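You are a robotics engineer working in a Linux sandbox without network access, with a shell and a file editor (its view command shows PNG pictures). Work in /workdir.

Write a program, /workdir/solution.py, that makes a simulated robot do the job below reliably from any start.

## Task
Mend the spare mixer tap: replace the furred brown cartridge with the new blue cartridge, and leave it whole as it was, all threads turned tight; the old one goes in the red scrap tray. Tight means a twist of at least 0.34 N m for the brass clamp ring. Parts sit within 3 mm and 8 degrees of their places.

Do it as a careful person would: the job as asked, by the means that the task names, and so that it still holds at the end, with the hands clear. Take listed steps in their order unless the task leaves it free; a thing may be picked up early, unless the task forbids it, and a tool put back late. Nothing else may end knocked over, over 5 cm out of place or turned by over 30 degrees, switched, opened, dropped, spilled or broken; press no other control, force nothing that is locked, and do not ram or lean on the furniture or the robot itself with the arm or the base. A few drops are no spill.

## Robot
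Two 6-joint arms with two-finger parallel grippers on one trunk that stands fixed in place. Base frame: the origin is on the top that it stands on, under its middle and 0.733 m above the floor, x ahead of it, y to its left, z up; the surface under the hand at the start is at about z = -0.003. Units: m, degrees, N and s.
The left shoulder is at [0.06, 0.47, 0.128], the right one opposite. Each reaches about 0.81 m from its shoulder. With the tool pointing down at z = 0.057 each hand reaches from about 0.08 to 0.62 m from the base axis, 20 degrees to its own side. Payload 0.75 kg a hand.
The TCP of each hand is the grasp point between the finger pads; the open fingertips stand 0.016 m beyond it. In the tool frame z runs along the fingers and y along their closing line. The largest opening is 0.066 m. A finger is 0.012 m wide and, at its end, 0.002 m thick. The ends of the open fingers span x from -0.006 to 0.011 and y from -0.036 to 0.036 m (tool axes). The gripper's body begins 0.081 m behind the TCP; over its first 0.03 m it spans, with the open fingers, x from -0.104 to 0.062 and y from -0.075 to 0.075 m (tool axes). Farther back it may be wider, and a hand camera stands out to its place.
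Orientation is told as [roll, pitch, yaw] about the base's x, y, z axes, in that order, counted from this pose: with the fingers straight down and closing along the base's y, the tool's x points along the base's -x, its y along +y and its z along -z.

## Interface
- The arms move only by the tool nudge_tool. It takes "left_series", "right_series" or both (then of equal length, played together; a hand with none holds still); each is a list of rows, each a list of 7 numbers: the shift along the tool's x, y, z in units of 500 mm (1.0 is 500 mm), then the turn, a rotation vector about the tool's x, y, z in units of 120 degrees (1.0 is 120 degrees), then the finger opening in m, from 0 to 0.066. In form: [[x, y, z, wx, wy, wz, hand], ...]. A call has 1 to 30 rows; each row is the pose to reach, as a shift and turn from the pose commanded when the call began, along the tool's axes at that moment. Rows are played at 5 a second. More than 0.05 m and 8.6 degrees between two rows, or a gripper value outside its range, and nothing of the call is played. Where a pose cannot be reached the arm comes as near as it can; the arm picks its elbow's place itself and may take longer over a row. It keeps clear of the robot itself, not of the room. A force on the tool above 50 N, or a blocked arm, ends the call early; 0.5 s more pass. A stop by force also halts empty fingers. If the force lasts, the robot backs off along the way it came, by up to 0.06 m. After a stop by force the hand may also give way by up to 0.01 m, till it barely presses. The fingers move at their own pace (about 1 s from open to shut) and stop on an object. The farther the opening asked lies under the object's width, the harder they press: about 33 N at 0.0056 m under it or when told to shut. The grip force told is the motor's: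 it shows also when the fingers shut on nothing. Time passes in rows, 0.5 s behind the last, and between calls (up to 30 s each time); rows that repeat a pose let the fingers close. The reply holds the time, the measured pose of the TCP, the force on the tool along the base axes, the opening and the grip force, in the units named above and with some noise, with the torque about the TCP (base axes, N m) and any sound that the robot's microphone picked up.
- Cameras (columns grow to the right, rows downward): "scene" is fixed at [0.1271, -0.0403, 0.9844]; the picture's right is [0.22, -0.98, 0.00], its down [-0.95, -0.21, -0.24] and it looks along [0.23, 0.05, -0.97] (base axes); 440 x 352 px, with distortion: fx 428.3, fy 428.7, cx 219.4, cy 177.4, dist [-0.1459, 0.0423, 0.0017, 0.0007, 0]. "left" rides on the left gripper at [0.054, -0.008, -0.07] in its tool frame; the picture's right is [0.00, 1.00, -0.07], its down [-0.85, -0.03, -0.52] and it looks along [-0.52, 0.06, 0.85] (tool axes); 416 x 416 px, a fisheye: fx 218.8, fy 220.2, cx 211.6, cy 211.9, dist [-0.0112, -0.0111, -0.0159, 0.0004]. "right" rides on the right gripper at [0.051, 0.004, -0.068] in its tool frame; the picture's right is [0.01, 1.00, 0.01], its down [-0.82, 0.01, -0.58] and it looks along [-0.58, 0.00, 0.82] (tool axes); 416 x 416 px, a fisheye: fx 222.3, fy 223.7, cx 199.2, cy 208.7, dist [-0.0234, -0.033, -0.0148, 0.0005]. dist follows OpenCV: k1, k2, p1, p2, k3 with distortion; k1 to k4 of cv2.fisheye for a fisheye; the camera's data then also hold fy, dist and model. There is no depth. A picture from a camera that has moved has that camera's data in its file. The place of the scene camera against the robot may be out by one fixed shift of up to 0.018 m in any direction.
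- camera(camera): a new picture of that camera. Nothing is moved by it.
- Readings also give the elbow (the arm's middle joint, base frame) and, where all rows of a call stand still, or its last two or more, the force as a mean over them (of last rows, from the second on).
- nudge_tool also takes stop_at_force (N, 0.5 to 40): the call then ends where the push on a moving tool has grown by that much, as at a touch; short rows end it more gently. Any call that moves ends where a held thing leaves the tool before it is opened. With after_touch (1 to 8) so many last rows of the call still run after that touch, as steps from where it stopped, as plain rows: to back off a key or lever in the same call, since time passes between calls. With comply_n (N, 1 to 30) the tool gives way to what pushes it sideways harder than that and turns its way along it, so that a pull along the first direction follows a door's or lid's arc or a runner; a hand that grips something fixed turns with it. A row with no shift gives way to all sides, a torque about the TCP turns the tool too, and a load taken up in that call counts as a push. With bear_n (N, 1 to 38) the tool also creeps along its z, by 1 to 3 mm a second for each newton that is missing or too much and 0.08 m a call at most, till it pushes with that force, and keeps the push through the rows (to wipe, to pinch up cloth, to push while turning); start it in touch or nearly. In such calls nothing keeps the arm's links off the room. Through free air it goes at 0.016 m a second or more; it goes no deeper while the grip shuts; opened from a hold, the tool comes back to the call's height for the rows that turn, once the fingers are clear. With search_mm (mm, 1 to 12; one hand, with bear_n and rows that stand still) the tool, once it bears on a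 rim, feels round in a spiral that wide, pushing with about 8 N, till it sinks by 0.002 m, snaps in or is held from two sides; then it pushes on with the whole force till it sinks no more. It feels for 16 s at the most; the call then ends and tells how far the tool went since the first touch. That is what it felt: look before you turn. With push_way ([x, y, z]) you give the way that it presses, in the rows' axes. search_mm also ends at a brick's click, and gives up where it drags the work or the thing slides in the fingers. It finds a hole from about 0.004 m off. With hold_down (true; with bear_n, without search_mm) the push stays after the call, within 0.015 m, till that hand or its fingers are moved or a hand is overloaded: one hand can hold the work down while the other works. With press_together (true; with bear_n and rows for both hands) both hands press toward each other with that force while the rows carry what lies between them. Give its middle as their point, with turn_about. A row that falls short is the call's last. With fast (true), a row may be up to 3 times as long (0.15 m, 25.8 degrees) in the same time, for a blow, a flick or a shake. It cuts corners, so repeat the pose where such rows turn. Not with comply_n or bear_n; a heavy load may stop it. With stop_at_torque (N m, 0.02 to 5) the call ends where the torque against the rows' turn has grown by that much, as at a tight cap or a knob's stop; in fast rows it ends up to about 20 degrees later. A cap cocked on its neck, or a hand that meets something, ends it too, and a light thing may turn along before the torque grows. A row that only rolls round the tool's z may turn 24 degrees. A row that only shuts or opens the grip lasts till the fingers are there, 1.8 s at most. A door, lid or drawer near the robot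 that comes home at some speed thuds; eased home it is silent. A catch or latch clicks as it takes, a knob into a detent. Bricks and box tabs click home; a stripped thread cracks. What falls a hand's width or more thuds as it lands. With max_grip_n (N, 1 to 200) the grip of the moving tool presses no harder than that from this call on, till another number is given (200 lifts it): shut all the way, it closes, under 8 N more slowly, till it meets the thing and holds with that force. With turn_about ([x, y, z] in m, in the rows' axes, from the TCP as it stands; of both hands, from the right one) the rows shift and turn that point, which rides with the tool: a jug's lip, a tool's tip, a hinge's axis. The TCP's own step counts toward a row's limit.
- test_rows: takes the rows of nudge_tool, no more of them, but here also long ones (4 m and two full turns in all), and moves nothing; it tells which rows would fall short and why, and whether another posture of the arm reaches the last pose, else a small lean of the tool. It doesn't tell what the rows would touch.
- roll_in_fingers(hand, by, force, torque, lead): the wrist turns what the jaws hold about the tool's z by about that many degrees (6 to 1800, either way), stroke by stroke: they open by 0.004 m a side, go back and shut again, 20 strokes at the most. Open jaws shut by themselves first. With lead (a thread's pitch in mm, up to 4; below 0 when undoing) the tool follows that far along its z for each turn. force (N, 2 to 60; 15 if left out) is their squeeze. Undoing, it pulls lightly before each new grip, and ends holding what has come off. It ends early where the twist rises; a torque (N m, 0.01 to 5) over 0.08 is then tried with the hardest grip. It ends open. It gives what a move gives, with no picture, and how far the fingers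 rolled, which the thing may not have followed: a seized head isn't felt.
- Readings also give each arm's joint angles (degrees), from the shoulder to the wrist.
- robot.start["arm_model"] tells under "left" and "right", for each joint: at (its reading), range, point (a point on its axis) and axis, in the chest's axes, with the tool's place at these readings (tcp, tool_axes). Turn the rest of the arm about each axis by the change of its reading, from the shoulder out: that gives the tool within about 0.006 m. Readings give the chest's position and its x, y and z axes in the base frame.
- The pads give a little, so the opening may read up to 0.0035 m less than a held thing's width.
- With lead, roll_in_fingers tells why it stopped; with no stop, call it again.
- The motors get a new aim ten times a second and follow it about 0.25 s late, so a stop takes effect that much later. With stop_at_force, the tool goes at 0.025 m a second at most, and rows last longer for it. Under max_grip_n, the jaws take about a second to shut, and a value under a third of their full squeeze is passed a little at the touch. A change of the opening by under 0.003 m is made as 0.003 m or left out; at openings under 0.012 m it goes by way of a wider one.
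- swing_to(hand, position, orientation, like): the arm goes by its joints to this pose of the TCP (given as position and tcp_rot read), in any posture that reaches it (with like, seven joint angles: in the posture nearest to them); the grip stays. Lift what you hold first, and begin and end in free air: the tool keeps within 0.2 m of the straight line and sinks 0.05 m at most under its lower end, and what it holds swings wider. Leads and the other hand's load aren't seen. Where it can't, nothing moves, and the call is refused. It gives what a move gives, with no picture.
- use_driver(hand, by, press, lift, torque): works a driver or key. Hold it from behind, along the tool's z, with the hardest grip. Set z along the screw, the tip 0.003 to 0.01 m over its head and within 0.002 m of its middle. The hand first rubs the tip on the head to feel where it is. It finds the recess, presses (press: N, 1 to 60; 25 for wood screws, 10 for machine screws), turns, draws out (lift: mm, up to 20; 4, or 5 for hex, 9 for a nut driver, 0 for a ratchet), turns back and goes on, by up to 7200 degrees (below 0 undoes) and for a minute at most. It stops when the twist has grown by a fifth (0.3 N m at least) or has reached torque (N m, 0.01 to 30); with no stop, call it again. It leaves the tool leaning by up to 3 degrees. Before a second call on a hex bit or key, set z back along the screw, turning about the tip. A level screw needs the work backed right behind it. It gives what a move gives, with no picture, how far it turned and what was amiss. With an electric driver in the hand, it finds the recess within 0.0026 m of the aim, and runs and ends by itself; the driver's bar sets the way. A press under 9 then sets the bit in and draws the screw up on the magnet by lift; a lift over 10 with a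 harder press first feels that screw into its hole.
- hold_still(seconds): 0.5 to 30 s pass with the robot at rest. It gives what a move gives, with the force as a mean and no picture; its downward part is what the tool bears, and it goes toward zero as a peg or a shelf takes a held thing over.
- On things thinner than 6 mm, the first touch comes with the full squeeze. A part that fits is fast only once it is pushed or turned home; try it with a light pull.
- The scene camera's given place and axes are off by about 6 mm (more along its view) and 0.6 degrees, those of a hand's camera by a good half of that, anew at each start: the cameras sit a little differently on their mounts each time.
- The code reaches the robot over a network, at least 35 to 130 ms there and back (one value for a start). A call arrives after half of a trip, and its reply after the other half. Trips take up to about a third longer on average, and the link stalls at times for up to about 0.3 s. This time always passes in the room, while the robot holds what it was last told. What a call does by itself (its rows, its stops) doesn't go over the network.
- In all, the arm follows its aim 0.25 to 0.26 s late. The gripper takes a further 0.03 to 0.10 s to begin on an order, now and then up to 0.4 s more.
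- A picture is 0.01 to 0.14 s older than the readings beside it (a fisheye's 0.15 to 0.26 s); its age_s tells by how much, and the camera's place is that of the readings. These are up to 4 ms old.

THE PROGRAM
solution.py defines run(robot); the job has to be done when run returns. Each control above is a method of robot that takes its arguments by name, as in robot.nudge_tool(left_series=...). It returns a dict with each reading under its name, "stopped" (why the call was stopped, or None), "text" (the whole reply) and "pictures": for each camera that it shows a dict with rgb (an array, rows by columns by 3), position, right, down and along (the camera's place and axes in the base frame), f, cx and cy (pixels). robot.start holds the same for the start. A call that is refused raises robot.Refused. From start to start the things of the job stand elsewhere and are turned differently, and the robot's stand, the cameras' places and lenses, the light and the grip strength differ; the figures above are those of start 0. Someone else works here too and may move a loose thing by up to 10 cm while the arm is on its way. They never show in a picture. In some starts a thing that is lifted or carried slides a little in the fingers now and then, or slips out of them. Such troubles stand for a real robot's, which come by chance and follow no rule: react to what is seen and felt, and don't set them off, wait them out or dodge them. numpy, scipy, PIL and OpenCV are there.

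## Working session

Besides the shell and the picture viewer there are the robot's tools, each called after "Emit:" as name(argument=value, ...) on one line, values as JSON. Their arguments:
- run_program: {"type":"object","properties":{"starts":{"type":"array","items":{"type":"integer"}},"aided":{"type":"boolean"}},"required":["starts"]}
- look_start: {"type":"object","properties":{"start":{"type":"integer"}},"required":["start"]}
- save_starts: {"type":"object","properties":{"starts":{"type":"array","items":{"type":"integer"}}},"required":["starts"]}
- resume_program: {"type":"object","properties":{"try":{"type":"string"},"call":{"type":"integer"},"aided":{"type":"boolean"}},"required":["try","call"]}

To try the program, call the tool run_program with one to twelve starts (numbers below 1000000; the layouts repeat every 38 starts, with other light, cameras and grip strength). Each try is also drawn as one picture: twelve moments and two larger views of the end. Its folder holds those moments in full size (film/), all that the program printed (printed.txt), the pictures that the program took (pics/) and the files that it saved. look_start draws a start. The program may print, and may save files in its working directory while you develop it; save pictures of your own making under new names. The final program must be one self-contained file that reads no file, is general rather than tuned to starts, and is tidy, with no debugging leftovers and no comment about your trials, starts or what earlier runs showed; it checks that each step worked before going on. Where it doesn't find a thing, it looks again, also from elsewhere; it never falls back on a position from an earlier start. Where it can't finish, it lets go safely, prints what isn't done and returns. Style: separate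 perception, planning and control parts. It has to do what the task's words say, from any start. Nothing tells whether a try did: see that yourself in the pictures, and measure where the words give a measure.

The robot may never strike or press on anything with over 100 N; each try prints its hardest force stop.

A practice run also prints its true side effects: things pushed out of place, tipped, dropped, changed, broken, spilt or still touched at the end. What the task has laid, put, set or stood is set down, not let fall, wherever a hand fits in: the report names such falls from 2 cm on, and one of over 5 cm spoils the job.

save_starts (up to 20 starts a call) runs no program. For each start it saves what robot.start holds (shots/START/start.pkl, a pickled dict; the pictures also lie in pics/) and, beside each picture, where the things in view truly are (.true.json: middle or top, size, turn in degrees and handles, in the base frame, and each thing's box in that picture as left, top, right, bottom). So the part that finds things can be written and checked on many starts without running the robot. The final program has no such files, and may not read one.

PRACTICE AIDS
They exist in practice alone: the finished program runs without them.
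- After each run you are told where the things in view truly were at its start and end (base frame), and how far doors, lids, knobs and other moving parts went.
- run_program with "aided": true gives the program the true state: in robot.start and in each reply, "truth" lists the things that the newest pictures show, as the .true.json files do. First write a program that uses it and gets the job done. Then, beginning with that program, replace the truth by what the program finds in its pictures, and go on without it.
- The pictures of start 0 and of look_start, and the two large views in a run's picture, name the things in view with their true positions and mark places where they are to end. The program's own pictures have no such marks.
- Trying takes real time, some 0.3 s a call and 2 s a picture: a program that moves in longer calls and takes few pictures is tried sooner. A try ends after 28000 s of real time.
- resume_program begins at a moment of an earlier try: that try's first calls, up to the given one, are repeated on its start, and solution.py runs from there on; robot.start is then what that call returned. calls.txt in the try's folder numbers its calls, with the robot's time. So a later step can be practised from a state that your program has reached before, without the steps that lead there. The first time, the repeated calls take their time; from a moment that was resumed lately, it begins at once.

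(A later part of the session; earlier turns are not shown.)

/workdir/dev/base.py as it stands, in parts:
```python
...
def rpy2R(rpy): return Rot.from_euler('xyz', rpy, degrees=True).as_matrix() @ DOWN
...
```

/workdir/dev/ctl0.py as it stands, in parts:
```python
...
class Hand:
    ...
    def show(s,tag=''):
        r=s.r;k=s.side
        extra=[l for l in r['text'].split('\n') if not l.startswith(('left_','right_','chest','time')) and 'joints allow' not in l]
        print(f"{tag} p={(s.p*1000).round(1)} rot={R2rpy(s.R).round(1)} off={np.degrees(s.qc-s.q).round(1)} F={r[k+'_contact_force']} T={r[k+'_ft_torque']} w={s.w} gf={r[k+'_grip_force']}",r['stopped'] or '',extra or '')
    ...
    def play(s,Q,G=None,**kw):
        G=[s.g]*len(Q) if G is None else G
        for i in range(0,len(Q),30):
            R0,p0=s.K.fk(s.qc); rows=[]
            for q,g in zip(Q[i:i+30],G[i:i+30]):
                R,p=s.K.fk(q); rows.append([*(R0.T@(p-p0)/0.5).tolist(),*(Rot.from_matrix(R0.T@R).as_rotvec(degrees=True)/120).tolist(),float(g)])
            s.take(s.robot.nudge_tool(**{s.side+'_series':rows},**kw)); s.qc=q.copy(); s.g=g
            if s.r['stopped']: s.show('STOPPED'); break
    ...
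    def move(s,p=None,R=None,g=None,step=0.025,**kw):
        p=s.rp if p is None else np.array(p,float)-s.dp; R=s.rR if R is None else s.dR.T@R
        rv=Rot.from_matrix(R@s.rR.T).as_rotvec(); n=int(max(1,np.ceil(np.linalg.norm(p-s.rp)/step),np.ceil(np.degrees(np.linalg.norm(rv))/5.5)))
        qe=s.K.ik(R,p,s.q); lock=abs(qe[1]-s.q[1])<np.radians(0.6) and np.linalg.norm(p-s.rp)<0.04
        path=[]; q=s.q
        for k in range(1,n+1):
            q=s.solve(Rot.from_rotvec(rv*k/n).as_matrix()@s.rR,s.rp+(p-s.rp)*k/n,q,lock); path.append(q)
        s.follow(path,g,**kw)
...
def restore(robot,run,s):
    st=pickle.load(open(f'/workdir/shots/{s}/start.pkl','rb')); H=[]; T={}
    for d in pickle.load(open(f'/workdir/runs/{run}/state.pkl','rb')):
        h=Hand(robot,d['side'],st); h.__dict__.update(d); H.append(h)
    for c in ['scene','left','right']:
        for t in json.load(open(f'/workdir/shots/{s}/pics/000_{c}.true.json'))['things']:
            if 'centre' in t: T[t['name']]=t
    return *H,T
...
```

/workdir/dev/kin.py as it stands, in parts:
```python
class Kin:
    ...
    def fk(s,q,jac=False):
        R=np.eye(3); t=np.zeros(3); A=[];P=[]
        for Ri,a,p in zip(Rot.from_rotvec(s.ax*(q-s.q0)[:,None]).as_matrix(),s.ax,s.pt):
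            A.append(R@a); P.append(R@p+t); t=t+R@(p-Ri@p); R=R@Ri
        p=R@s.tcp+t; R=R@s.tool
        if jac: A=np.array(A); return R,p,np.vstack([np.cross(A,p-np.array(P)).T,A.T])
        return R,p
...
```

```bash
cd /workdir && cat dev/kin.py dev/ctl0.py dev/e4.py; cat tl.py lv.py mont.py
```

```text
class Kin:
    J=[0,1,3,4,5,6]
    def __init__(s,start,side):
        m=start['arm_model'][side]; C=np.array(start['chest axes']).T; o=np.array(start['chest position'])
        s.q0=np.radians(m['at'])[s.J]; s.lim=np.radians(m['range'])[s.J]
        s.pt=np.array(m['point'])[s.J]@C.T+o; a=np.array(m['axis'])[s.J]@C.T; s.ax=a/np.linalg.norm(a,axis=1,keepdims=True)
        s.tcp=C@m['tcp']+o; s.tool=Rot.from_matrix(C@np.array(m['tool_axes']).T).as_matrix()
    def fk(s,q,jac=False):
        R=np.eye(3); t=np.zeros(3); A=[];P=[]
        for Ri,a,p in zip(Rot.from_rotvec(s.ax*(q-s.q0)[:,None]).as_matrix(),s.ax,s.pt):
            A.append(R@a); P.append(R@p+t); t=t+R@(p-Ri@p); R=R@Ri
        p=R@s.tcp+t; R=R@s.tool
        if jac: A=np.array(A); return R,p,np.vstack([np.cross(A,p-np.array(P)).T,A.T])
        return R,p
    def ik(s,R,p,q=None):
        q=(s.q0 if q is None else q).copy()
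        for _ in range(60):
            Rq,pq,J=s.fk(q,True); e=np.r_[p-pq,Rot.from_matrix(R@Rq.T).as_rotvec()]
            if np.abs(e).max()<1e-6: return q
            d=np.linalg.solve(J.T@J+1e-6*np.eye(6),J.T@e); q=np.clip(q+d*min(1,0.3/np.abs(d).max()),s.lim[:,0],s.lim[:,1])
        return None
FING=np.array([[[[9.98,2.0,15.8],[16.36,15.8,-16]],[[9.98,0.06,16.2],[0.21,-0.13,15.76]],[[0.21,-0.05,15.8],[-11.32,3.2,-16]]]]*2)/1000
GEO=[0.0564,-0.0972,0.082,0.008]
class Hand:
    def __init__(s,robot,side,start=None):
        start=start or robot.start
        s.robot=robot; s.side=side; s.K=Kin(start,side); s.sg=1 if side=='left' else -1
        s.take(start); s.qc=s.q.copy(); s.g=0.066
        s.lo=np.radians([-0.2,-2.2,-0.9,-0.2,-0.35,-0.3]); s.hi=np.radians([0.15,-0.2,0.1,0.2,0.3,0.3])
        v=View(start['pictures'][side]); s.cam0=(s.rR.T@v.R,s.rR.T@(v.p-s.rp)); s.cam=s.cam0
        s.dR=np.eye(3); s.dp=np.zeros(3)
    def __getstate__(s): return {k:v for k,v in s.__dict__.items() if k not in('robot','K')}
    def take(s,r):
        k=s.side; s.r=r; s.rR=rpy2R(r[k+'_tcp_rot']); s.rp=np.array(r[k+'_position']); s.w=r[k+'_gripper_width']
        qr=np.radians(r[k+'_joint angles'])[Kin.J]; q=s.K.ik(s.rR,s.rp,qr); s.q=qr if q is None else q
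    @property
    def R(s): return s.dR@s.rR
    @property
    def p(s): return s.rp+s.dp
    def show(s,tag=''):
        r=s.r;k=s.side
        extra=[l for l in r['text'].split('\n') if not l.startswith(('left_','right_','chest','time')) and 'joints allow' not in l]
        print(f"{tag} p={(s.p*1000).round(1)} rot={R2rpy(s.R).round(1)} off={np.degrees(s.qc-s.q).round(1)} F={r[k+'_contact_force']} T={r[k+'_ft_torque']} w={s.w} gf={r[k+'_grip_force']}",r['stopped'] or '',extra or '')
    def swing(s,p,R):
        p=np.array(p,float)-s.dp; R=s.dR.T@R; q=s.K.ik(R,p,s.q); s.qc=q+(s.lo+s.hi)/2; R,p=s.K.fk(s.qc)
        s.take(s.robot.swing_to(hand=s.side,position=p.tolist(),orientation=R2rpy(R).tolist(),like=np.insert(np.degrees(s.qc),2,0).tolist()))
    def play(s,Q,G=None,**kw):
        G=[s.g]*len(Q) if G is None else G
        for i in range(0,len(Q),30):
            R0,p0=s.K.fk(s.qc); rows=[]
            for q,g in zip(Q[i:i+30],G[i:i+30]):
                R,p=s.K.fk(q); rows.append([*(R0.T@(p-p0)/0.5).tolist(),*(Rot.from_matrix(R0.T@R).as_rotvec(degrees=True)/120).tolist(),float(g)])
            s.take(s.robot.nudge_tool(**{s.side+'_series':rows},**kw)); s.qc=q.copy(); s.g=g
            if s.r['stopped']: s.show('STOPPED'); break
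    def grip(s,g,**kw): s.play([s.qc],[g],**kw)
    def follow(s,path,g=None,learn=True,**kw):
        off=s.qc-s.q; last=s.q.copy(); q0=s.q.copy(); Q=[]; way=np.zeros(6); thr=np.radians([0.015,0.25,0.03,0.04,0.04,0.15])
        for q in path:
            d=q-last; m=np.abs(d)>thr; off=np.where(m,np.where(d>0,s.hi,s.lo),off); last=np.where(m,q,last); way=np.where(m,np.sign(d),way)
            Q.append(last+off)
        s.play(Q,None if g is None else [g]*len(Q),**kw)
        if learn:
            off=s.qc-s.q; mv=np.abs(s.q-q0)>np.radians([0.03,0.2,0.2,0.12,0.15,0.2])
            s.hi=np.where((way>0)&mv,off,np.maximum(s.hi,off)); s.lo=np.where((way<0)&mv,off,np.minimum(s.lo,off))
    def solve(s,R,p,q,lock):
        q=q.copy(); W=np.array([1,1,1,0.03,0.03,0.03])
        if not lock: return s.K.ik(R,p,q)
        for _ in range(5):
            Rq,pq,J=s.K.fk(q,True); e=np.r_[p-pq,Rot.from_matrix(R@Rq.T).as_rotvec()]; J[:,1]=0
            q+=np.linalg.lstsq(J*W[:,None],e*W,rcond=None)[0]
        return q
    def move(s,p=None,R=None,g=None,step=0.025,**kw):
        p=s.rp if p is None else np.array(p,float)-s.dp; R=s.rR if R is None else s.dR.T@R
        rv=Rot.from_matrix(R@s.rR.T).as_rotvec(); n=int(max(1,np.ceil(np.linalg.norm(p-s.rp)/step),np.ceil(np.degrees(np.linalg.norm(rv))/5.5)))
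        qe=s.K.ik(R,p,s.q); lock=abs(qe[1]-s.q[1])<np.radians(0.6) and np.linalg.norm(p-s.rp)<0.04
        path=[]; q=s.q
        for k in range(1,n+1):
            q=s.solve(Rot.from_rotvec(rv*k/n).as_matrix()@s.rR,s.rp+(p-s.rp)*k/n,q,lock); path.append(q)
        s.follow(path,g,**kw)
    def goto(s,p,R,tol=0.0004,n=8,verbose=False,**kw):
        E=[]
        for i in range(n):
            s.move(p,R,**kw); e=np.array(p)-s.p; a=np.degrees(Rot.from_matrix(R@s.R.T).magnitude()); E.append(f'{(e*1000).round(1)}/{a:.1f}')
            if np.linalg.norm(e*[1,1,0.5])<tol and a<0.8: break
        if verbose: print('goto',*E)
    def pic(s,tag,cam=None):
        cam=cam or s.side; r=s.robot.camera(camera=cam); s.truth=truth(r)
        LOG.append(dict(tag=tag,side=cam,r=s.r,pic=r['pictures'][cam],truth=s.truth,cam=s.cam,tool=(s.R,s.p)))
        return View(r['pictures'][cam])
    def calibrate(s):
        v=s.pic('cal'); x=finger_fit(v,s.cam0,s.w,FING); s.cam=moved(s.cam0,x[0])
    def locate(s,T,tag='loc',lever=True):
        v=s.pic(tag); pose=(s.R@s.cam[0],s.p+s.R@s.cam[1]); v.R,v.p=pose
        f=truth_fit(v,(s.R,s.p),s.w,T,geo=GEO,lever=lever,reaches=(8,4,3) if s.dp.any() else (30,16,8,4,3)); R,p=f['pose']
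        TR=R@s.cam[0].T; Tp=p-TR@s.cam[1]; s.dR=TR@s.rR.T; s.dp=Tp-s.rp; LOG[-1]['tool']=(s.R,s.p)
        print(tag,'locate',int(f['n'][0]),int(f['n'][1]),round(f['mad'],2),Rot.from_matrix(s.dR).as_rotvec(degrees=True).round(1),(s.dp*1000).round(1))
        return f
    def tr(s,*names):
        for n,t in s.truth.items():
            if any(k in n for k in names): print('   ',n,t['centre'],t['size'],t['yaw'],t['tilt'],t['foot_top_z'])
def save(*H):
    pickle.dump([h.__getstate__() for h in H],open('state.pkl','wb')); pickle.dump(LOG,open('log.pkl','wb'))
import json
def restore(robot,run,s):
    st=pickle.load(open(f'/workdir/shots/{s}/start.pkl','rb')); H=[]; T={}
    for d in pickle.load(open(f'/workdir/runs/{run}/state.pkl','rb')):
        h=Hand(robot,d['side'],st); h.__dict__.update(d); H.append(h)
    for c in ['scene','left','right']:
        for t in json.load(open(f'/workdir/shots/{s}/pics/000_{c}.true.json'))['things']:
            if 'centre' in t: T[t['name']]=t
    return *H,T
def roll(h,deg,rate=20,g=None,**kw):
    n=int(np.ceil(abs(deg)/rate)); d=np.zeros(6); d[5]=np.radians(deg)*h.sg
    h.play([h.qc+d*k/n for k in range(1,n+1)],**kw)
def shift(h,d,n=1,**kw):
    R0,p0=h.K.fk(h.qc); h.play([h.K.ik(R0,p0+np.array(d)*k/n,h.qc) for k in range(1,n+1)],**kw)
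def run(robot):
    L,Rr,T=restore(robot,'010_start0',0); R=rpy2R([0,0,5]); c=np.array([0.375,0.05,0]); T['spare mixer tap']['centre'][1]=0.0473
    try:
        Rr.move([0.30,-0.10,0.10],rpy2R([0,-60,65]))
        L.move([0.31,-0.02,0.19],R); Rr.pic('under')
        roll(L,-90,12); Rr.pic('under')
        roll(L,45,12); Rr.pic('under')
        L.move(c+[0,0,0.17],R)
        Rr.move([0.30,-0.15,0.2],rpy2R([0,-30,60]))
        L.goto(c+[0,0,0.155],R); L.locate(T,lever=False); L.tr('brown')
        for yaw in (5,-40,-85,-175):
            R=rpy2R([0,0,yaw])
            if yaw<0: roll(L,yaw-R2rpy(L.R)[2],12)
            L.goto(c+[0,0,0.149],R); L.locate(T,lever=False); L.tr('brown')
            for k in range(10): shift(L,[0,0,-0.0033]); print((L.p*1000).round(1)[2],L.r['left_contact_force'][2],L.r.get('heard',''),end='|')
            L.pic('in'); L.tr('brown','spare')
            shift(L,[0,0,0.035],5); print(L.r.get('heard',''))
    finally: save(L,Rr)
exec(open('/workdir/dev/base.py').read()); exec(open('/workdir/dev/vis0.py').read())
from mont import mont
import json
def shot(s):
    d=pickle.load(open(f'/workdir/shots/{s}/start.pkl','rb')); T={}
    for c in ['scene','left','right']:
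        for t in json.load(open(f'/workdir/shots/{s}/pics/000_{c}.true.json'))['things']:
            if 'centre' in t: T[t['name']]=t
    return d,T
exec(open('/workdir/dev/kin.py').read())
import sys,pickle,cv2,numpy as np
from mont import mont
# usage: lv.py run cols scale [c=crop] idx...
L=pickle.load(open(f'runs/{sys.argv[1]}/log.pkl','rb')); a=sys.argv[4:]; crop=None
if a and a[0].startswith('c='): crop=[int(x) for x in a[0][2:].split(',')]; a=a[1:]
idx=[int(i) for i in a] or range(len(L)); ims=[]; sc=float(sys.argv[3])
for i in idx:
    im=np.ascontiguousarray(L[i]['pic']['rgb'][...,::-1]).astype(np.uint8)
    if crop: im=im[crop[1]:crop[3],crop[0]:crop[2]]
    im=cv2.resize(im,None,fx=sc,fy=sc,interpolation=cv2.INTER_CUBIC if sc>=1 else cv2.INTER_AREA); cv2.putText(im,f"{i} {L[i]['tag']}",(3,14),0,0.5,(0,255,255),1); ims.append(im)
mont(ims,'v/a.png',int(sys.argv[2]),1)
import sys, cv2, numpy as np
def mont(files, out, cols=3, scale=1.0, crop=None, label=True):
    ims=[]
    for f in files:
        im=cv2.imread(f) if isinstance(f,str) else f
        if crop: im=im[crop[1]:crop[3],crop[0]:crop[2]]
        im=cv2.resize(im,None,fx=scale,fy=scale,interpolation=cv2.INTER_CUBIC if scale>=1 else cv2.INTER_AREA)
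        if label and isinstance(f,str): cv2.putText(im,'/'.join(f.split('/')[-3:]).replace('/pics','').replace('.png',''),(3,12),0,0.42,(0,255,255),1)
        ims.append(im)
    h=max(i.shape[0] for i in ims); w=max(i.shape[1] for i in ims)
    rows=(len(ims)+cols-1)//cols
    M=np.zeros((rows*h,cols*w,3),np.uint8)
    for k,i in enumerate(ims): M[k//cols*h:k//cols*h+i.shape[0],k%cols*w:k%cols*w+i.shape[1]]=i
    cv2.imwrite(out,M)
if __name__=='__main__':
    out=sys.argv[1]; cols=int(sys.argv[2]); sc=float(sys.argv[3]); fs=sys.argv[4:]; crop=None
    if fs[0].startswith('c='): crop=[int(x) for x in fs[0][2:].split(',')]; fs=fs[1:]
    mont(fs,out,cols,sc,crop)
```

View /workdir/start0/pics/000_left.png

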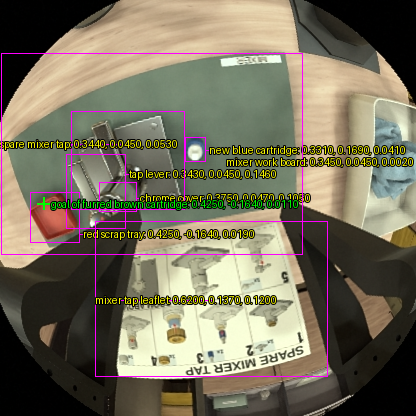

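```bash
cd /workdir && python lv.py 010_start0 3 1 && cat shots/0/pics/000_left.true.json | head -c 3000
```

```text
{"time_s": 0.0, "things": [{"name": "new blue cartridge", "centre": [0.331, 0.169, 0.041], "size": [0.031, 0.031, 0.069], "yaw": -8.0, "tilt": 0, "foot_top_z": [0.007, 0.075], "box": [185, 137, 205, 161]}, {"name": "chrome cover", "centre": [0.375, 0.047, 0.105], "size": [0.055, 0.055, 0.036], "yaw": -85.0, "tilt": 0, "foot_top_z": [0.087, 0.123], "box": [99, 182, 136, 211]}, {"name": "tap lever", "centre": [0.343, 0.045, 0.146], "size": [0.043, 0.107, 0.032], "yaw": -85.0, "tilt": 0, "foot_top_z": [0.129, 0.162], "box": [66, 154, 125, 228]}, {"name": "red scrap tray", "top": [0.425, -0.164, 0.011], "size": [0.102, 0.078], "yaw": 101.0}, {"name": "spare mixer tap", "centre": [0.344, 0.045, 0.053], "size": [0.164, 0.174, 0.092], "yaw": -85.0, "tilt": 0, "foot_top_z": [0.007, 0.099], "box": [71, 111, 184, 209]}, {"name": "red scrap tray", "centre": [0.425, -0.164, 0.019], "size": [0.112, 0.088, 0.024], "yaw": 101.0, "tilt": 0, "foot_top_z": [0.007, 0.03], "box": [30, 192, 79, 242]}, {"name": "mixer work board", "centre": [0.345, 0.045, 0.002], "size": [0.601, 0.29, 0.009], "yaw": -85.0, "tilt": 0, "foot_top_z": [-0.003, 0.007], "box": [1, 53, 302, 254]}, {"name": "mixer tap leaflet", "centre": [0.62, 0.137, 0.12], "size": [0.389, 0.178, 0.246], "yaw": -82.0, "tilt": 0, "foot_top_z": [-0.003, 0.243], "box": [95, 221, 327, 376]}]}
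```

View /workdir/v/a.png

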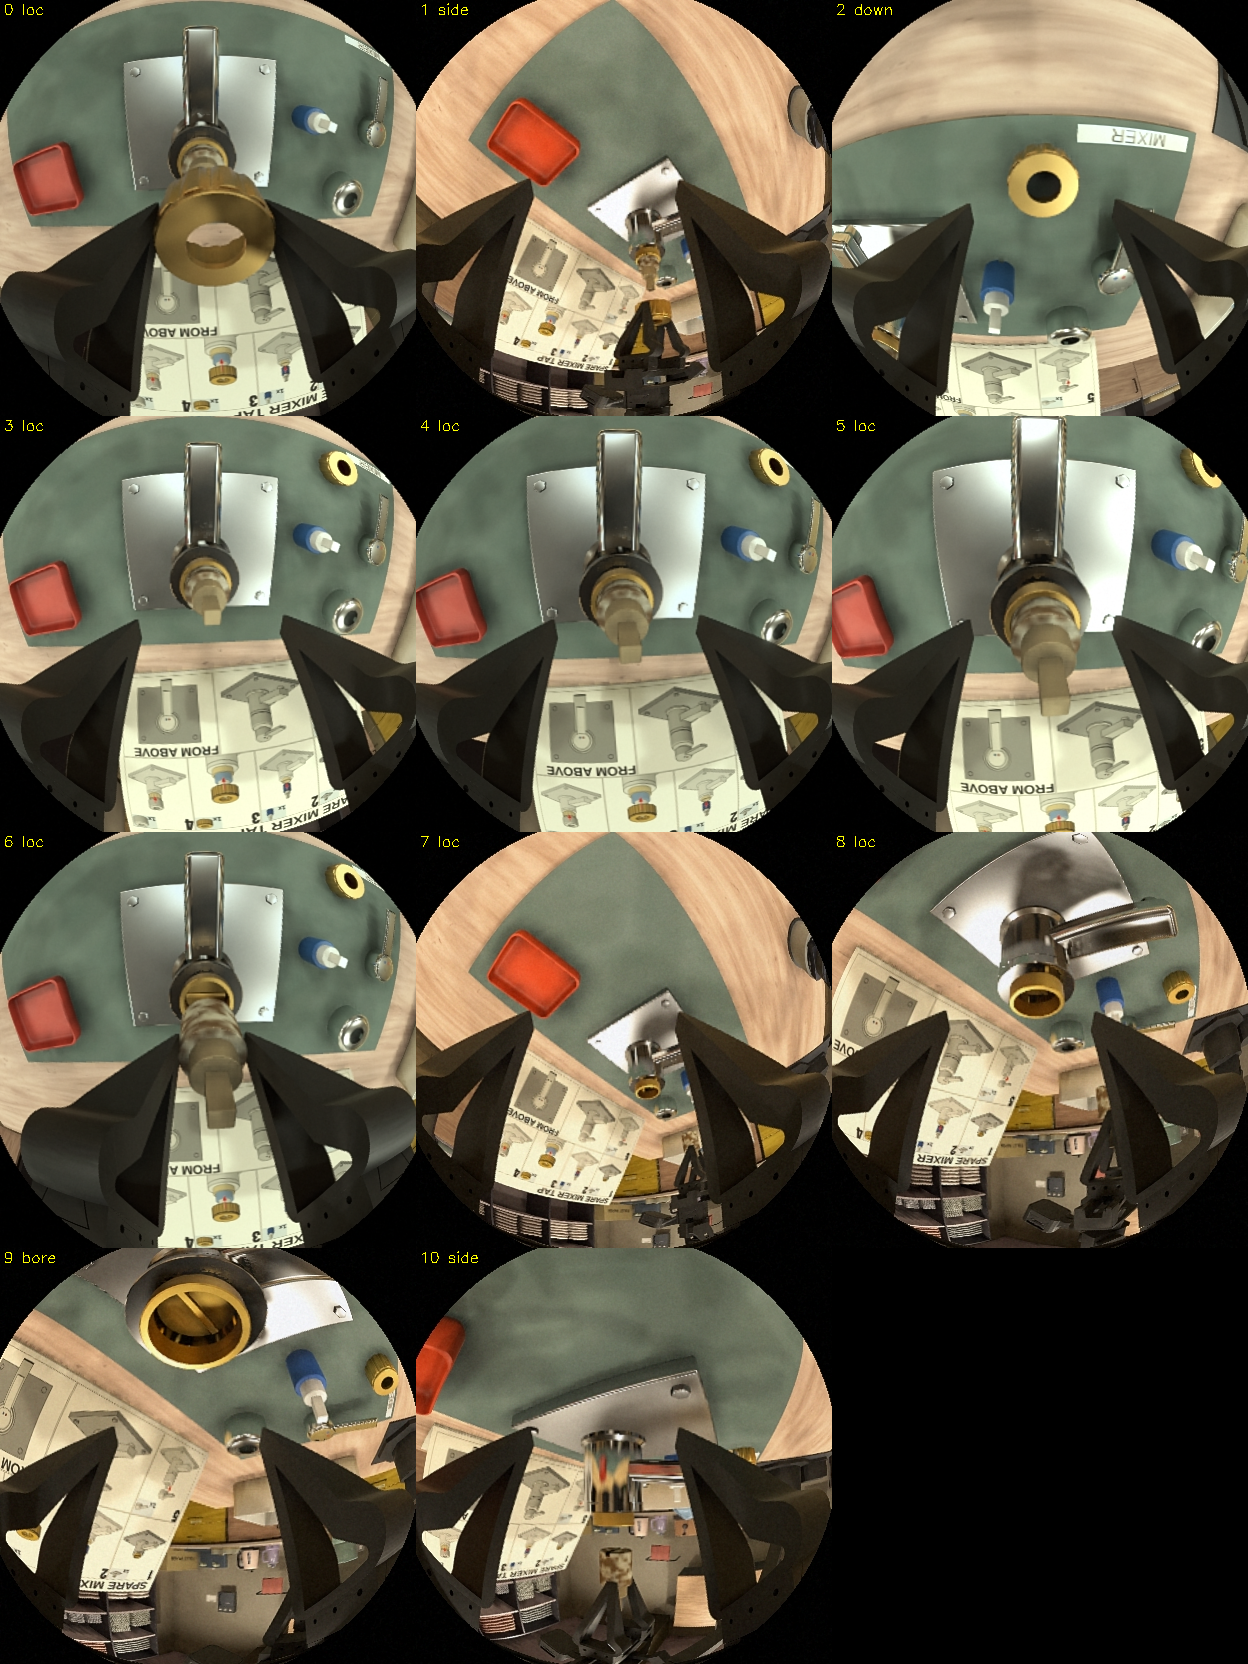

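```bash
cd /workdir && sed -i 's/L.move(\[0.31,-0.02,0.19\],R)/L.move([0.305,0.0,0.18],R)/' dev/e4.py && cat dev/base.py dev/vis0.py dev/kin.py dev/ctl0.py dev/e4.py > solution.py
```

```text
(no output)
```

Emit:
resume_program(try="010_start0", call=280, aided=true)

```text
start 0: the program ran to its end; ended at 357 s after 105 calls; force stops 0; side effects: tap old is still touched; picture: runs/012_start0/film.png
truly, at the start (base frame, m): new blue cartridge middle [0.331, 0.169, 0.041], turned -8.0 degrees; chrome cover middle [0.375, 0.047, 0.105], turned -85.0 degrees; tap lever middle [0.343, 0.045, 0.146], turned -85.0 degrees; red scrap tray top [0.425, -0.164, 0.011], turned 101.0 degrees; spare mixer tap middle [0.344, 0.045, 0.053], turned -85.0 degrees; red scrap tray middle [0.425, -0.164, 0.019], turned 101.0 degrees; mixer work board middle [0.345, 0.045, 0.002], turned -85.0 degrees; mixer tap leaflet middle [0.62, 0.137, 0.12], turned -82.0 degrees
truly, at the end (base frame, m): new blue cartridge middle [0.331, 0.169, 0.041], turned -8.0 degrees; brass clamp ring middle [0.229, 0.201, 0.018], turned 40.0 degrees; chrome cover middle [0.419, 0.252, 0.025], turned -84.0 degrees; tap lever middle [0.29, 0.279, 0.023], turned -85.0 degrees; furred brown cartridge middle [0.375, 0.05, 0.139], turned 96.0 degrees; red scrap tray top [0.425, -0.164, 0.011], turned 101.0 degrees; spare mixer tap middle [0.344, 0.047, 0.053], turned -85.0 degrees; mixer work board middle [0.345, 0.045, 0.002], turned -85.0 degrees; red scrap tray middle [0.425, -0.164, 0.019], turned 101.0 degrees; mixer tap leaflet middle [0.62, 0.137, 0.12], turned -82.0 degrees
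loc locate 119 46 0.11 [-0.9  0.7 -5. ] [-0.1 -0.8  0. ]
    furred brown cartridge [0.376, 0.049, 0.145] [0.031, 0.031, 0.069] -85.0 0 [0.11, 0.179]
loc locate 119 43 0.11 [-0.8  0.8 -4.9] [ 0.3 -0.7 -1.2]
    furred brown cartridge [0.374, 0.051, 0.14] [0.031, 0.031, 0.069] -85.0 0 [0.106, 0.175]
148.7 2.2 |147.4 5.9 |144.8 5.3 |139.1 5.1 |134.5 5.5 |133.7 6.0 |133.0 7.4 |129.6 5.6 |127.5 6.5 |124.7 5.9 |    furred brown cartridge [0.375, 0.05, 0.116] [0.031, 0.031, 0.069] -85.0 1 [0.082, 0.151]
    spare mixer tap [0.344, 0.047, 0.053] [0.164, 0.174, 0.092] -85.0 0 [0.007, 0.099]

loc locate 109 60 0.14 [-1.3  0.7 -4.7] [ 0.3 -1.2  1.1]
    furred brown cartridge [0.374, 0.05, 0.139] [0.031, 0.031, 0.069] -129.0 3 [0.104, 0.174]
147.3 5.5 |142.5 5.7 |141.9 5.7 |136.6 5.4 |136.3 6.6 |134.0 5.9 |131.1 7.0 |128.7 9.1 |128.7 9.7 |128.5 10.7 |    furred brown cartridge [0.374, 0.051, 0.117] [0.031, 0.031, 0.069] -129.0 3 [0.082, 0.152]
    spare mixer tap [0.344, 0.047, 0.053] [0.164, 0.174, 0.092] -85.0 0 [0.007, 0.099]

loc locate 96 41 0.15 [-1.2  0.8 -4.7] [-1.1 -1.3  0.2]
    furred brown cartridge [0.374, 0.05, 0.14] [0.031, 0.031, 0.069] -174.0 4 [0.105, 0.176]
151.7 6.4 |146.8 7.0 |143.6 13.1 |143.6 15.6 |143.7 17.9 |143.7 19.3 |143.6 21.0 |143.2 22.8 |142.9 24.5 |142.8 26.5 |    furred brown cartridge [0.376, 0.047, 0.132] [0.031, 0.031, 0.069] -175.0 7 [0.096, 0.168]
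    spare mixer tap [0.344, 0.047, 0.053] [0.164, 0.174, 0.092] -85.0 0 [0.007, 0.099]

loc locate 110 69 0.12 [-1.2  1.  -5. ] [-2.  -0.3 -0.4]
    furred brown cartridge [0.375, 0.051, 0.138] [0.031, 0.031, 0.069] 95.0 7 [0.102, 0.175]
148.2 7.0 |145.5 5.7 |141.4 12.4 |140.2 13.7 |136.1 6.8 |133.2 10.5 |130.4 10.4 |128.8 12.2 |126.8 13.1 |124.0 11.7 |    furred brown cartridge [0.377, 0.05, 0.114] [0.031, 0.031, 0.069] 95.0 4 [0.079, 0.15]
    spare mixer tap [0.344, 0.047, 0.053] [0.164, 0.174, 0.092] -85.0 0 [0.007, 0.099]
```

```bash
cd /workdir && python lv.py 012_start0 3 1 && cp v/a.png v/b.png && python lv.py 012_start0 3 2.5 c=110,130,290,350 0 1 2
```

```text
(no output)
```

View /workdir/v/b.png

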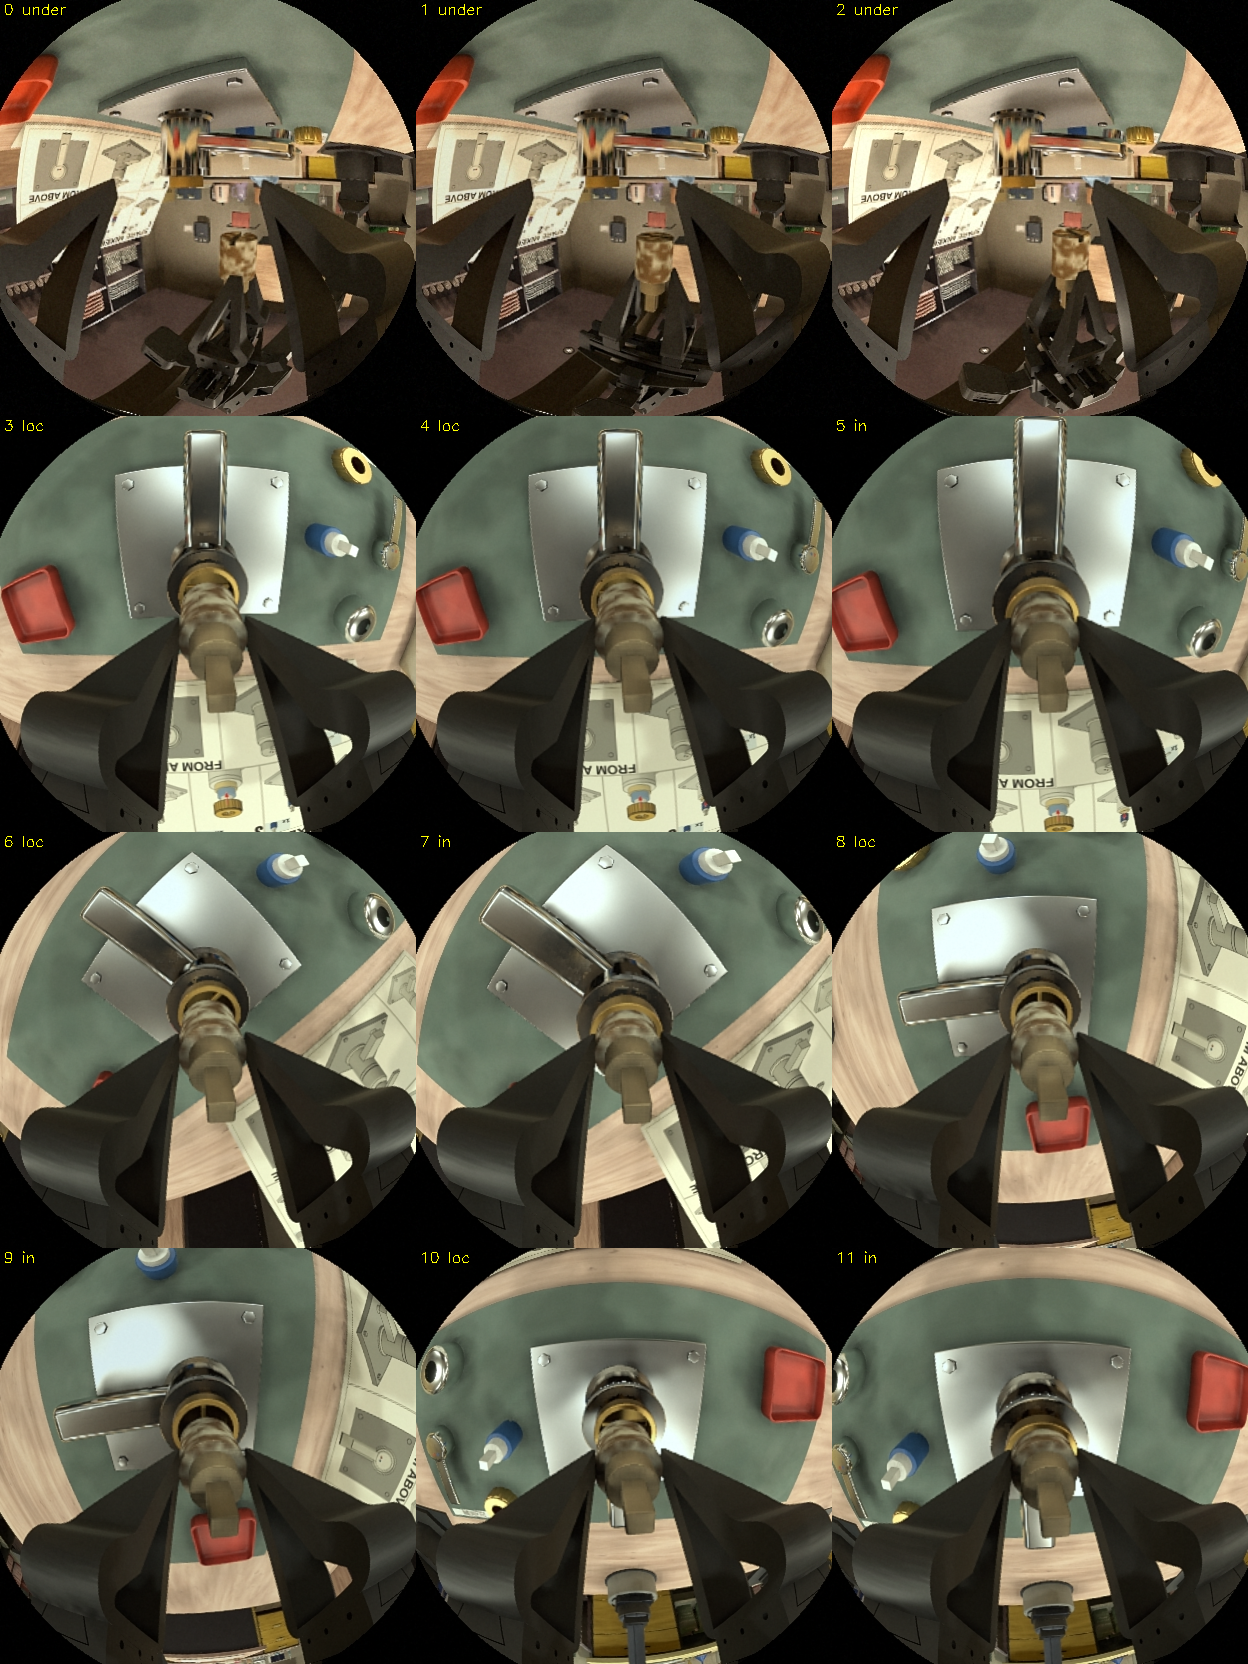

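```bash
cd /workdir && python lv.py 012_start0 3 5 c=195,215,285,335 0 1 2
```

```text
(no output)
```

View /workdir/v/a.png

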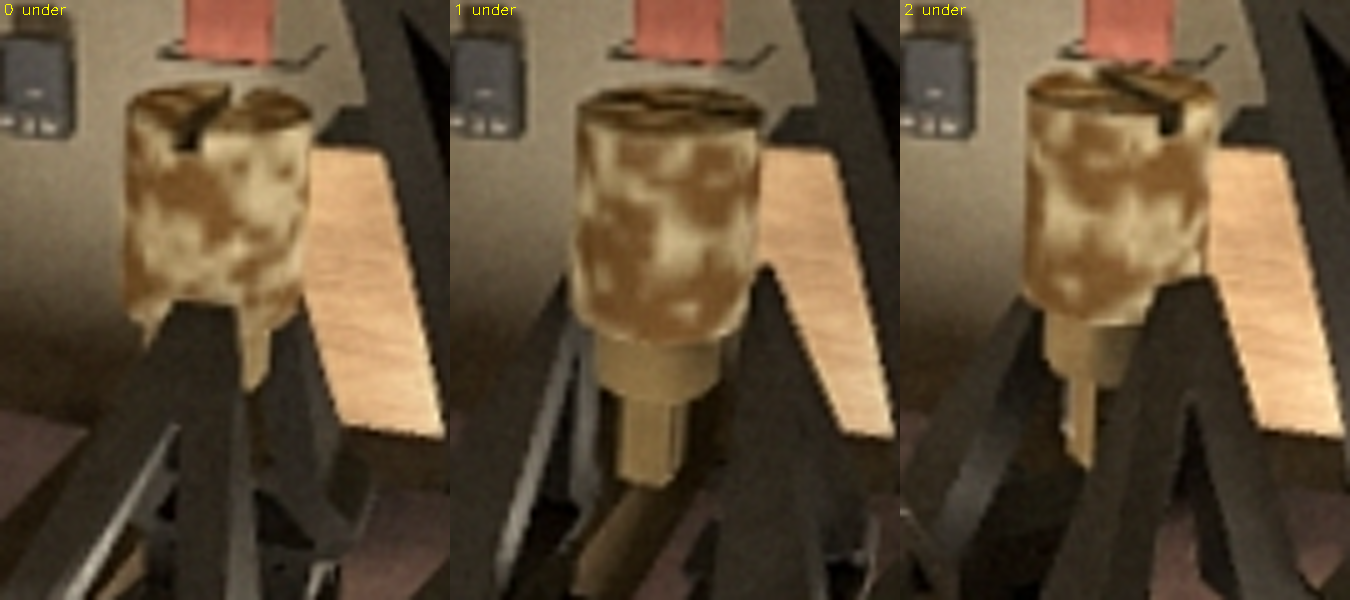

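```bash
cd /workdir && python - <<'E'
import pickle
for r in ['005','006','007','008','009']:
    L=pickle.load(open(f'runs/{r}_start0/log.pkl','rb'))
    print(r,[(i,l['tag'],l['side'][0],round(l['tool'][1][2],3)) for i,l in enumerate(L)])
E
python lv.py 006_start0 4 0.9
```

```text
005 [(0, 'cal', 'r', np.float64(0.217)), (1, 'cal', 'l', np.float64(0.25)), (2, 'loc', 'l', np.float64(0.249)), (3, 'loc', 'l', np.float64(0.201)), (4, 'loc', 'l', np.float64(0.187)), (5, 'loc', 'l', np.float64(0.147)), (6, 'loc', 'l', np.float64(0.148)), (7, 'loc', 'l', np.float64(0.21)), (8, 'side', 'r', np.float64(0.217))]
006 [(0, 'loc', 'l', np.float64(0.204)), (1, 'down', 'l', np.float64(0.098)), (2, 'loc', 'l', np.float64(0.185)), (3, 'loc', 'l', np.float64(0.146)), (4, 'loc', 'l', np.float64(0.108)), (5, 'rolled', 'l', np.float64(0.108))]
007 [(0, 'loc', 'l', np.float64(0.179)), (1, 'side', 'r', np.float64(0.217)), (2, 'down', 'l', np.float64(0.089)), (3, 'loc', 'l', np.float64(0.179)), (4, 'loc', 'l', np.float64(0.148)), (5, 'loc', 'l', np.float64(0.11)), (6, 'rolled', 'l', np.float64(0.108))]
008 [(0, 'tight', 'l', np.float64(0.108)), (1, 'turn', 'l', np.float64(0.109)), (2, 'turn', 'l', np.float64(0.11)), (3, 'turn', 'l', np.float64(0.111)), (4, 'turn', 'l', np.float64(0.111))]
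009 [(0, 'turn', 'l', np.float64(0.111)), (1, 'turn', 'l', np.float64(0.112)), (2, 'turn', 'l', np.float64(0.112)), (3, 'turn', 'l', np.float64(0.113)), (4, 'turn', 'l', np.float64(0.112)), (5, 'turn', 'l', np.float64(0.114)), (6, 'pull', 'l', np.float64(0.122))]
```

View /workdir/v/a.png

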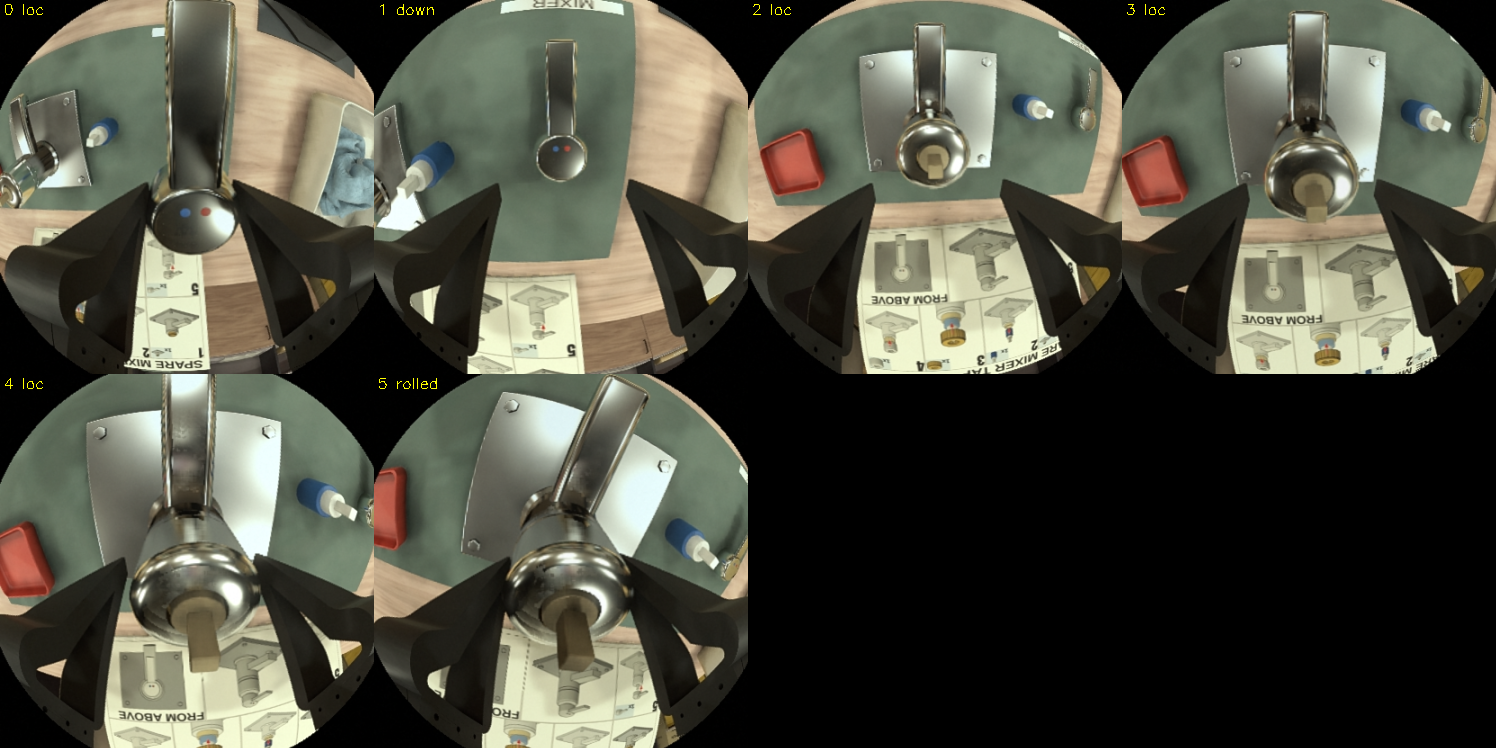

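```bash
cd /workdir && cat > dev/e5.py <<'E'
def run(robot):
    L,Rr,T=restore(robot,'010_start0',0); R=rpy2R([0,0,5]); c=np.array([0.375,0.05,0])
    L.move(c+[0,0,0.165],R)
    rng=np.random.default_rng(0)
    for j in (0,3,4,2):
        e=np.zeros(6); e[j]=np.radians(1); q0=L.q[j]; out=[]; st=0.06 if j!=2 else 0.15
        for sg in (1,-1):
            for k in range(20):
                L.play([L.qc+sg*st*e]); out.append(np.degrees(L.q[j]-q0))
        print(j,'stair',np.round(out,2).tolist())
        base=L.qc.copy()
        for amp in (0.9,1.6):
          out=[]
          for k in range(8):
            d=rng.uniform(-0.2,0.2); a=amp*(2 if j==2 else 1)
            L.play([base+(d-a)*e]*2+[base+d*e]); out.append(np.degrees(L.qc[j]-L.q[j]))
          print(j,'approach',amp,np.round(out,2).tolist())
        out=[]
        for k in range(8):
            d=rng.uniform(-0.2,0.2); a=(2 if j==2 else 1)
            L.play([base+(d+a*x)*e for x in (0.9,-0.8,0.7,-0.6,0.5,-0.42,0.35,-0.28,0.2,-0.12,0)]); out.append(np.degrees(L.qc[j]-L.q[j]))
        print(j,'dither',np.round(out,2).tolist())
        L.play([base]); L.show()
E
cat dev/base.py dev/vis0.py dev/kin.py dev/ctl0.py dev/e5.py > solution.py
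```

```text
(no output)
```

Emit:
resume_program(try="010_start0", call=280, aided=true)

```text
start 0: the program ran to its end; ended at 564 s after 261 calls; force stops 0; side effects: tap old is still touched; picture: runs/013_start0/film.png
truly, at the start (base frame, m): new blue cartridge middle [0.331, 0.169, 0.041], turned -8.0 degrees; chrome cover middle [0.375, 0.047, 0.105], turned -85.0 degrees; tap lever middle [0.343, 0.045, 0.146], turned -85.0 degrees; red scrap tray top [0.425, -0.164, 0.011], turned 101.0 degrees; spare mixer tap middle [0.344, 0.045, 0.053], turned -85.0 degrees; red scrap tray middle [0.425, -0.164, 0.019], turned 101.0 degrees; mixer work board middle [0.345, 0.045, 0.002], turned -85.0 degrees; mixer tap leaflet middle [0.62, 0.137, 0.12], turned -82.0 degrees
truly, at the end (base frame, m): new blue cartridge middle [0.331, 0.169, 0.041], turned -8.0 degrees; brass clamp ring middle [0.229, 0.201, 0.018], turned 40.0 degrees; chrome cover middle [0.419, 0.252, 0.025], turned -84.0 degrees; tap lever middle [0.29, 0.279, 0.023], turned -85.0 degrees; furred brown cartridge middle [0.373, 0.048, 0.146], turned -85.0 degrees; red scrap tray top [0.425, -0.164, 0.011], turned 101.0 degrees; spare mixer tap middle [0.344, 0.047, 0.053], turned -85.0 degrees; mixer work board middle [0.345, 0.045, 0.002], turned -85.0 degrees; red scrap tray middle [0.425, -0.164, 0.019], turned 101.0 degrees; mixer tap leaflet middle [0.62, 0.137, 0.12], turned -82.0 degrees
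0 stair [0.1, 0.16, 0.18, 0.25, 0.32, 0.46, 0.52, 0.52, 0.65, 0.72, 0.75, 0.89, 0.89, 0.92, 1.0, 1.03, 1.13, 1.25, 1.25, 1.36, 1.36, 1.37, 1.37, 1.33, 1.31, 1.18, 1.17, 1.17, 1.17, 1.08, 0.98, 0.98, 0.92, 0.83, 0.76, 0.57, 0.57, 0.47, 0.4, 0.4]
0 approach 0.9 [0.06, 0.12, 0.19, 0.29, 0.09, 0.24, 0.23, 0.17]
0 approach 1.6 [0.02, 0.09, 0.3, 0.05, 0.24, 0.18, 0.1, 0.15]
0 dither [-0.05, 0.23, -0.01, 0.04, 0.03, -0.03, 0.04, 0.22]
 p=[373.5  49.5 155.5] rot=[1.2 0.6 5. ] off=[ 0.1 -0.9 -0.4 -0.1 -0.   0.2] F=[-16.9, 22.0, -9.1] T=[-0.31, -0.29, -0.01] w=0.0292 gf=32.8  
3 stair [-0.0, -0.0, -0.0, -0.0, -0.0, -0.0, -0.0, -0.0, 0.45, 0.49, 0.49, 0.45, 0.45, 0.45, 0.45, 0.45, 0.46, 1.04, 1.04, 1.04, 1.04, 1.04, 1.04, 1.04, 1.04, 0.59, 0.59, 0.59, 0.59, 0.59, 0.59, 0.59, 0.59, 0.63, 0.18, 0.18, 0.18, 0.18, 0.18, 0.18]
3 approach 0.9 [0.26, 0.03, 0.19, 0.09, 0.29, 0.4, -0.08, 0.17]
3 approach 1.6 [0.24, 0.3, 0.27, 0.09, 0.17, 0.37, 0.25, 0.07]
3 dither [-0.03, 0.05, 0.12, -0.12, -0.01, -0.13, -0.03, -0.05]
 p=[372.2  48.9 156.4] rot=[1.3 0.6 5. ] off=[-0.  -0.9 -0.2 -0.1 -0.3 -0. ] F=[-15.6, 20.4, -8.9] T=[-0.4, -0.22, 0.0] w=0.0292 gf=32.9  
4 stair [0.0, -0.02, -0.02, -0.02, -0.02, -0.06, -0.06, -0.06, -0.06, -0.06, -0.14, -0.16, -0.16, -0.16, -0.03, -0.03, 0.45, 0.45, 0.45, 0.65, 0.84, 0.85, 0.88, 0.88, 0.35, 0.21, 0.25, 0.25, 0.25, 0.26, 0.6, 0.6, 0.02, 0.02, 0.02, 0.02, 0.02, 0.15, -0.09, -0.07]
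4 approach 0.9 [0.52, 0.6, 0.42, 0.38, 0.09, 0.36, 0.27, 0.08]
4 approach 1.6 [0.46, 0.89, 1.12, 0.42, 0.1, 0.25, 0.01, 0.15]
4 dither [0.21, -0.05, 0.28, 0.24, -0.01, 0.21, 0.14, -0.01]
 p=[373.   48.8 155.5] rot=[1.3 0.5 5.1] off=[ 0.  -1.  -0.1  0.  -0.2 -0.1] F=[-4.3, 5.1, -1.9] T=[-0.35, -0.17, -0.03] w=0.0292 gf=33.1  
2 stair [0.0, 0.1, 0.56, 1.05, 1.1, 1.15, 1.27, 1.4, 1.74, 2.16, 2.19, 2.63, 2.67, 2.52, 2.57, 2.56, 2.88, 3.17, 3.26, 3.26, 3.18, 3.23, 3.19, 3.19, 3.19, 2.84, 2.91, 2.35, 2.48, 2.12, 2.16, 2.14, 1.76, 1.76, 1.66, 0.75, 0.86, 0.86, 0.86, 0.45]
2 approach 0.9 [0.48, 0.73, -0.12, -0.03, -0.77, 0.07, 0.05, 0.07]
2 approach 1.6 [0.35, -0.78, 0.87, 1.04, 0.08, 0.4, 0.53, -0.56]
2 dither [-1.2, 0.22, -0.73, -0.3, -0.87, -0.28, -0.43, 0.2]
 p=[373.3  48.7 155.2] rot=[1.3 0.6 5.1] off=[ 0.1 -1.1  0.  -0.1 -0.3 -0. ] F=[3.1, -2.4, 2.5] T=[-0.11, 0.02, -0.05] w=0.0292 gf=33.5
```

```bash
cd /workdir && cat > dev/e5.py <<'E'
def run(robot):
    L,Rr,T=restore(robot,'010_start0',0); R=rpy2R([0,0,5]); c=np.array([0.36,0.07,0])
    L.move(c+[0,0,0.175],R)
    def pr(tag):
        Rc,pc=L.K.fk(L.qc)
        print(tag,'cmd',np.degrees(L.qc-q0).round(2),'q',np.degrees(L.q-q0).round(2),(np.array(L.r['left_joint angles'])[Kin.J]-np.degrees(q0)).round(2),'p',((L.rp-p0)*1000).round(1))
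    q0=L.q.copy(); p0=L.rp.copy()
    e=np.zeros(6); e[4]=np.radians(1)
    for k in range(6): L.play([L.qc]); pr('same')
    for sg in (1,-1):
        for k in range(20): L.play([L.qc+sg*0.08*e]); pr('w')
    e=np.zeros(6); e[1]=np.radians(1)
    for sg in (-1,1):
        for k in range(16): L.play([L.qc+sg*0.3*e]); pr('s')
    for i in range(4):
      for sg in (-1,1):
        L.play([L.qc+sg*0.4*e*k for k in range(1,13)]); pr('S')
E
cat dev/base.py dev/vis0.py dev/kin.py dev/ctl0.py dev/e5.py > solution.py
```

```text
(no output)
```

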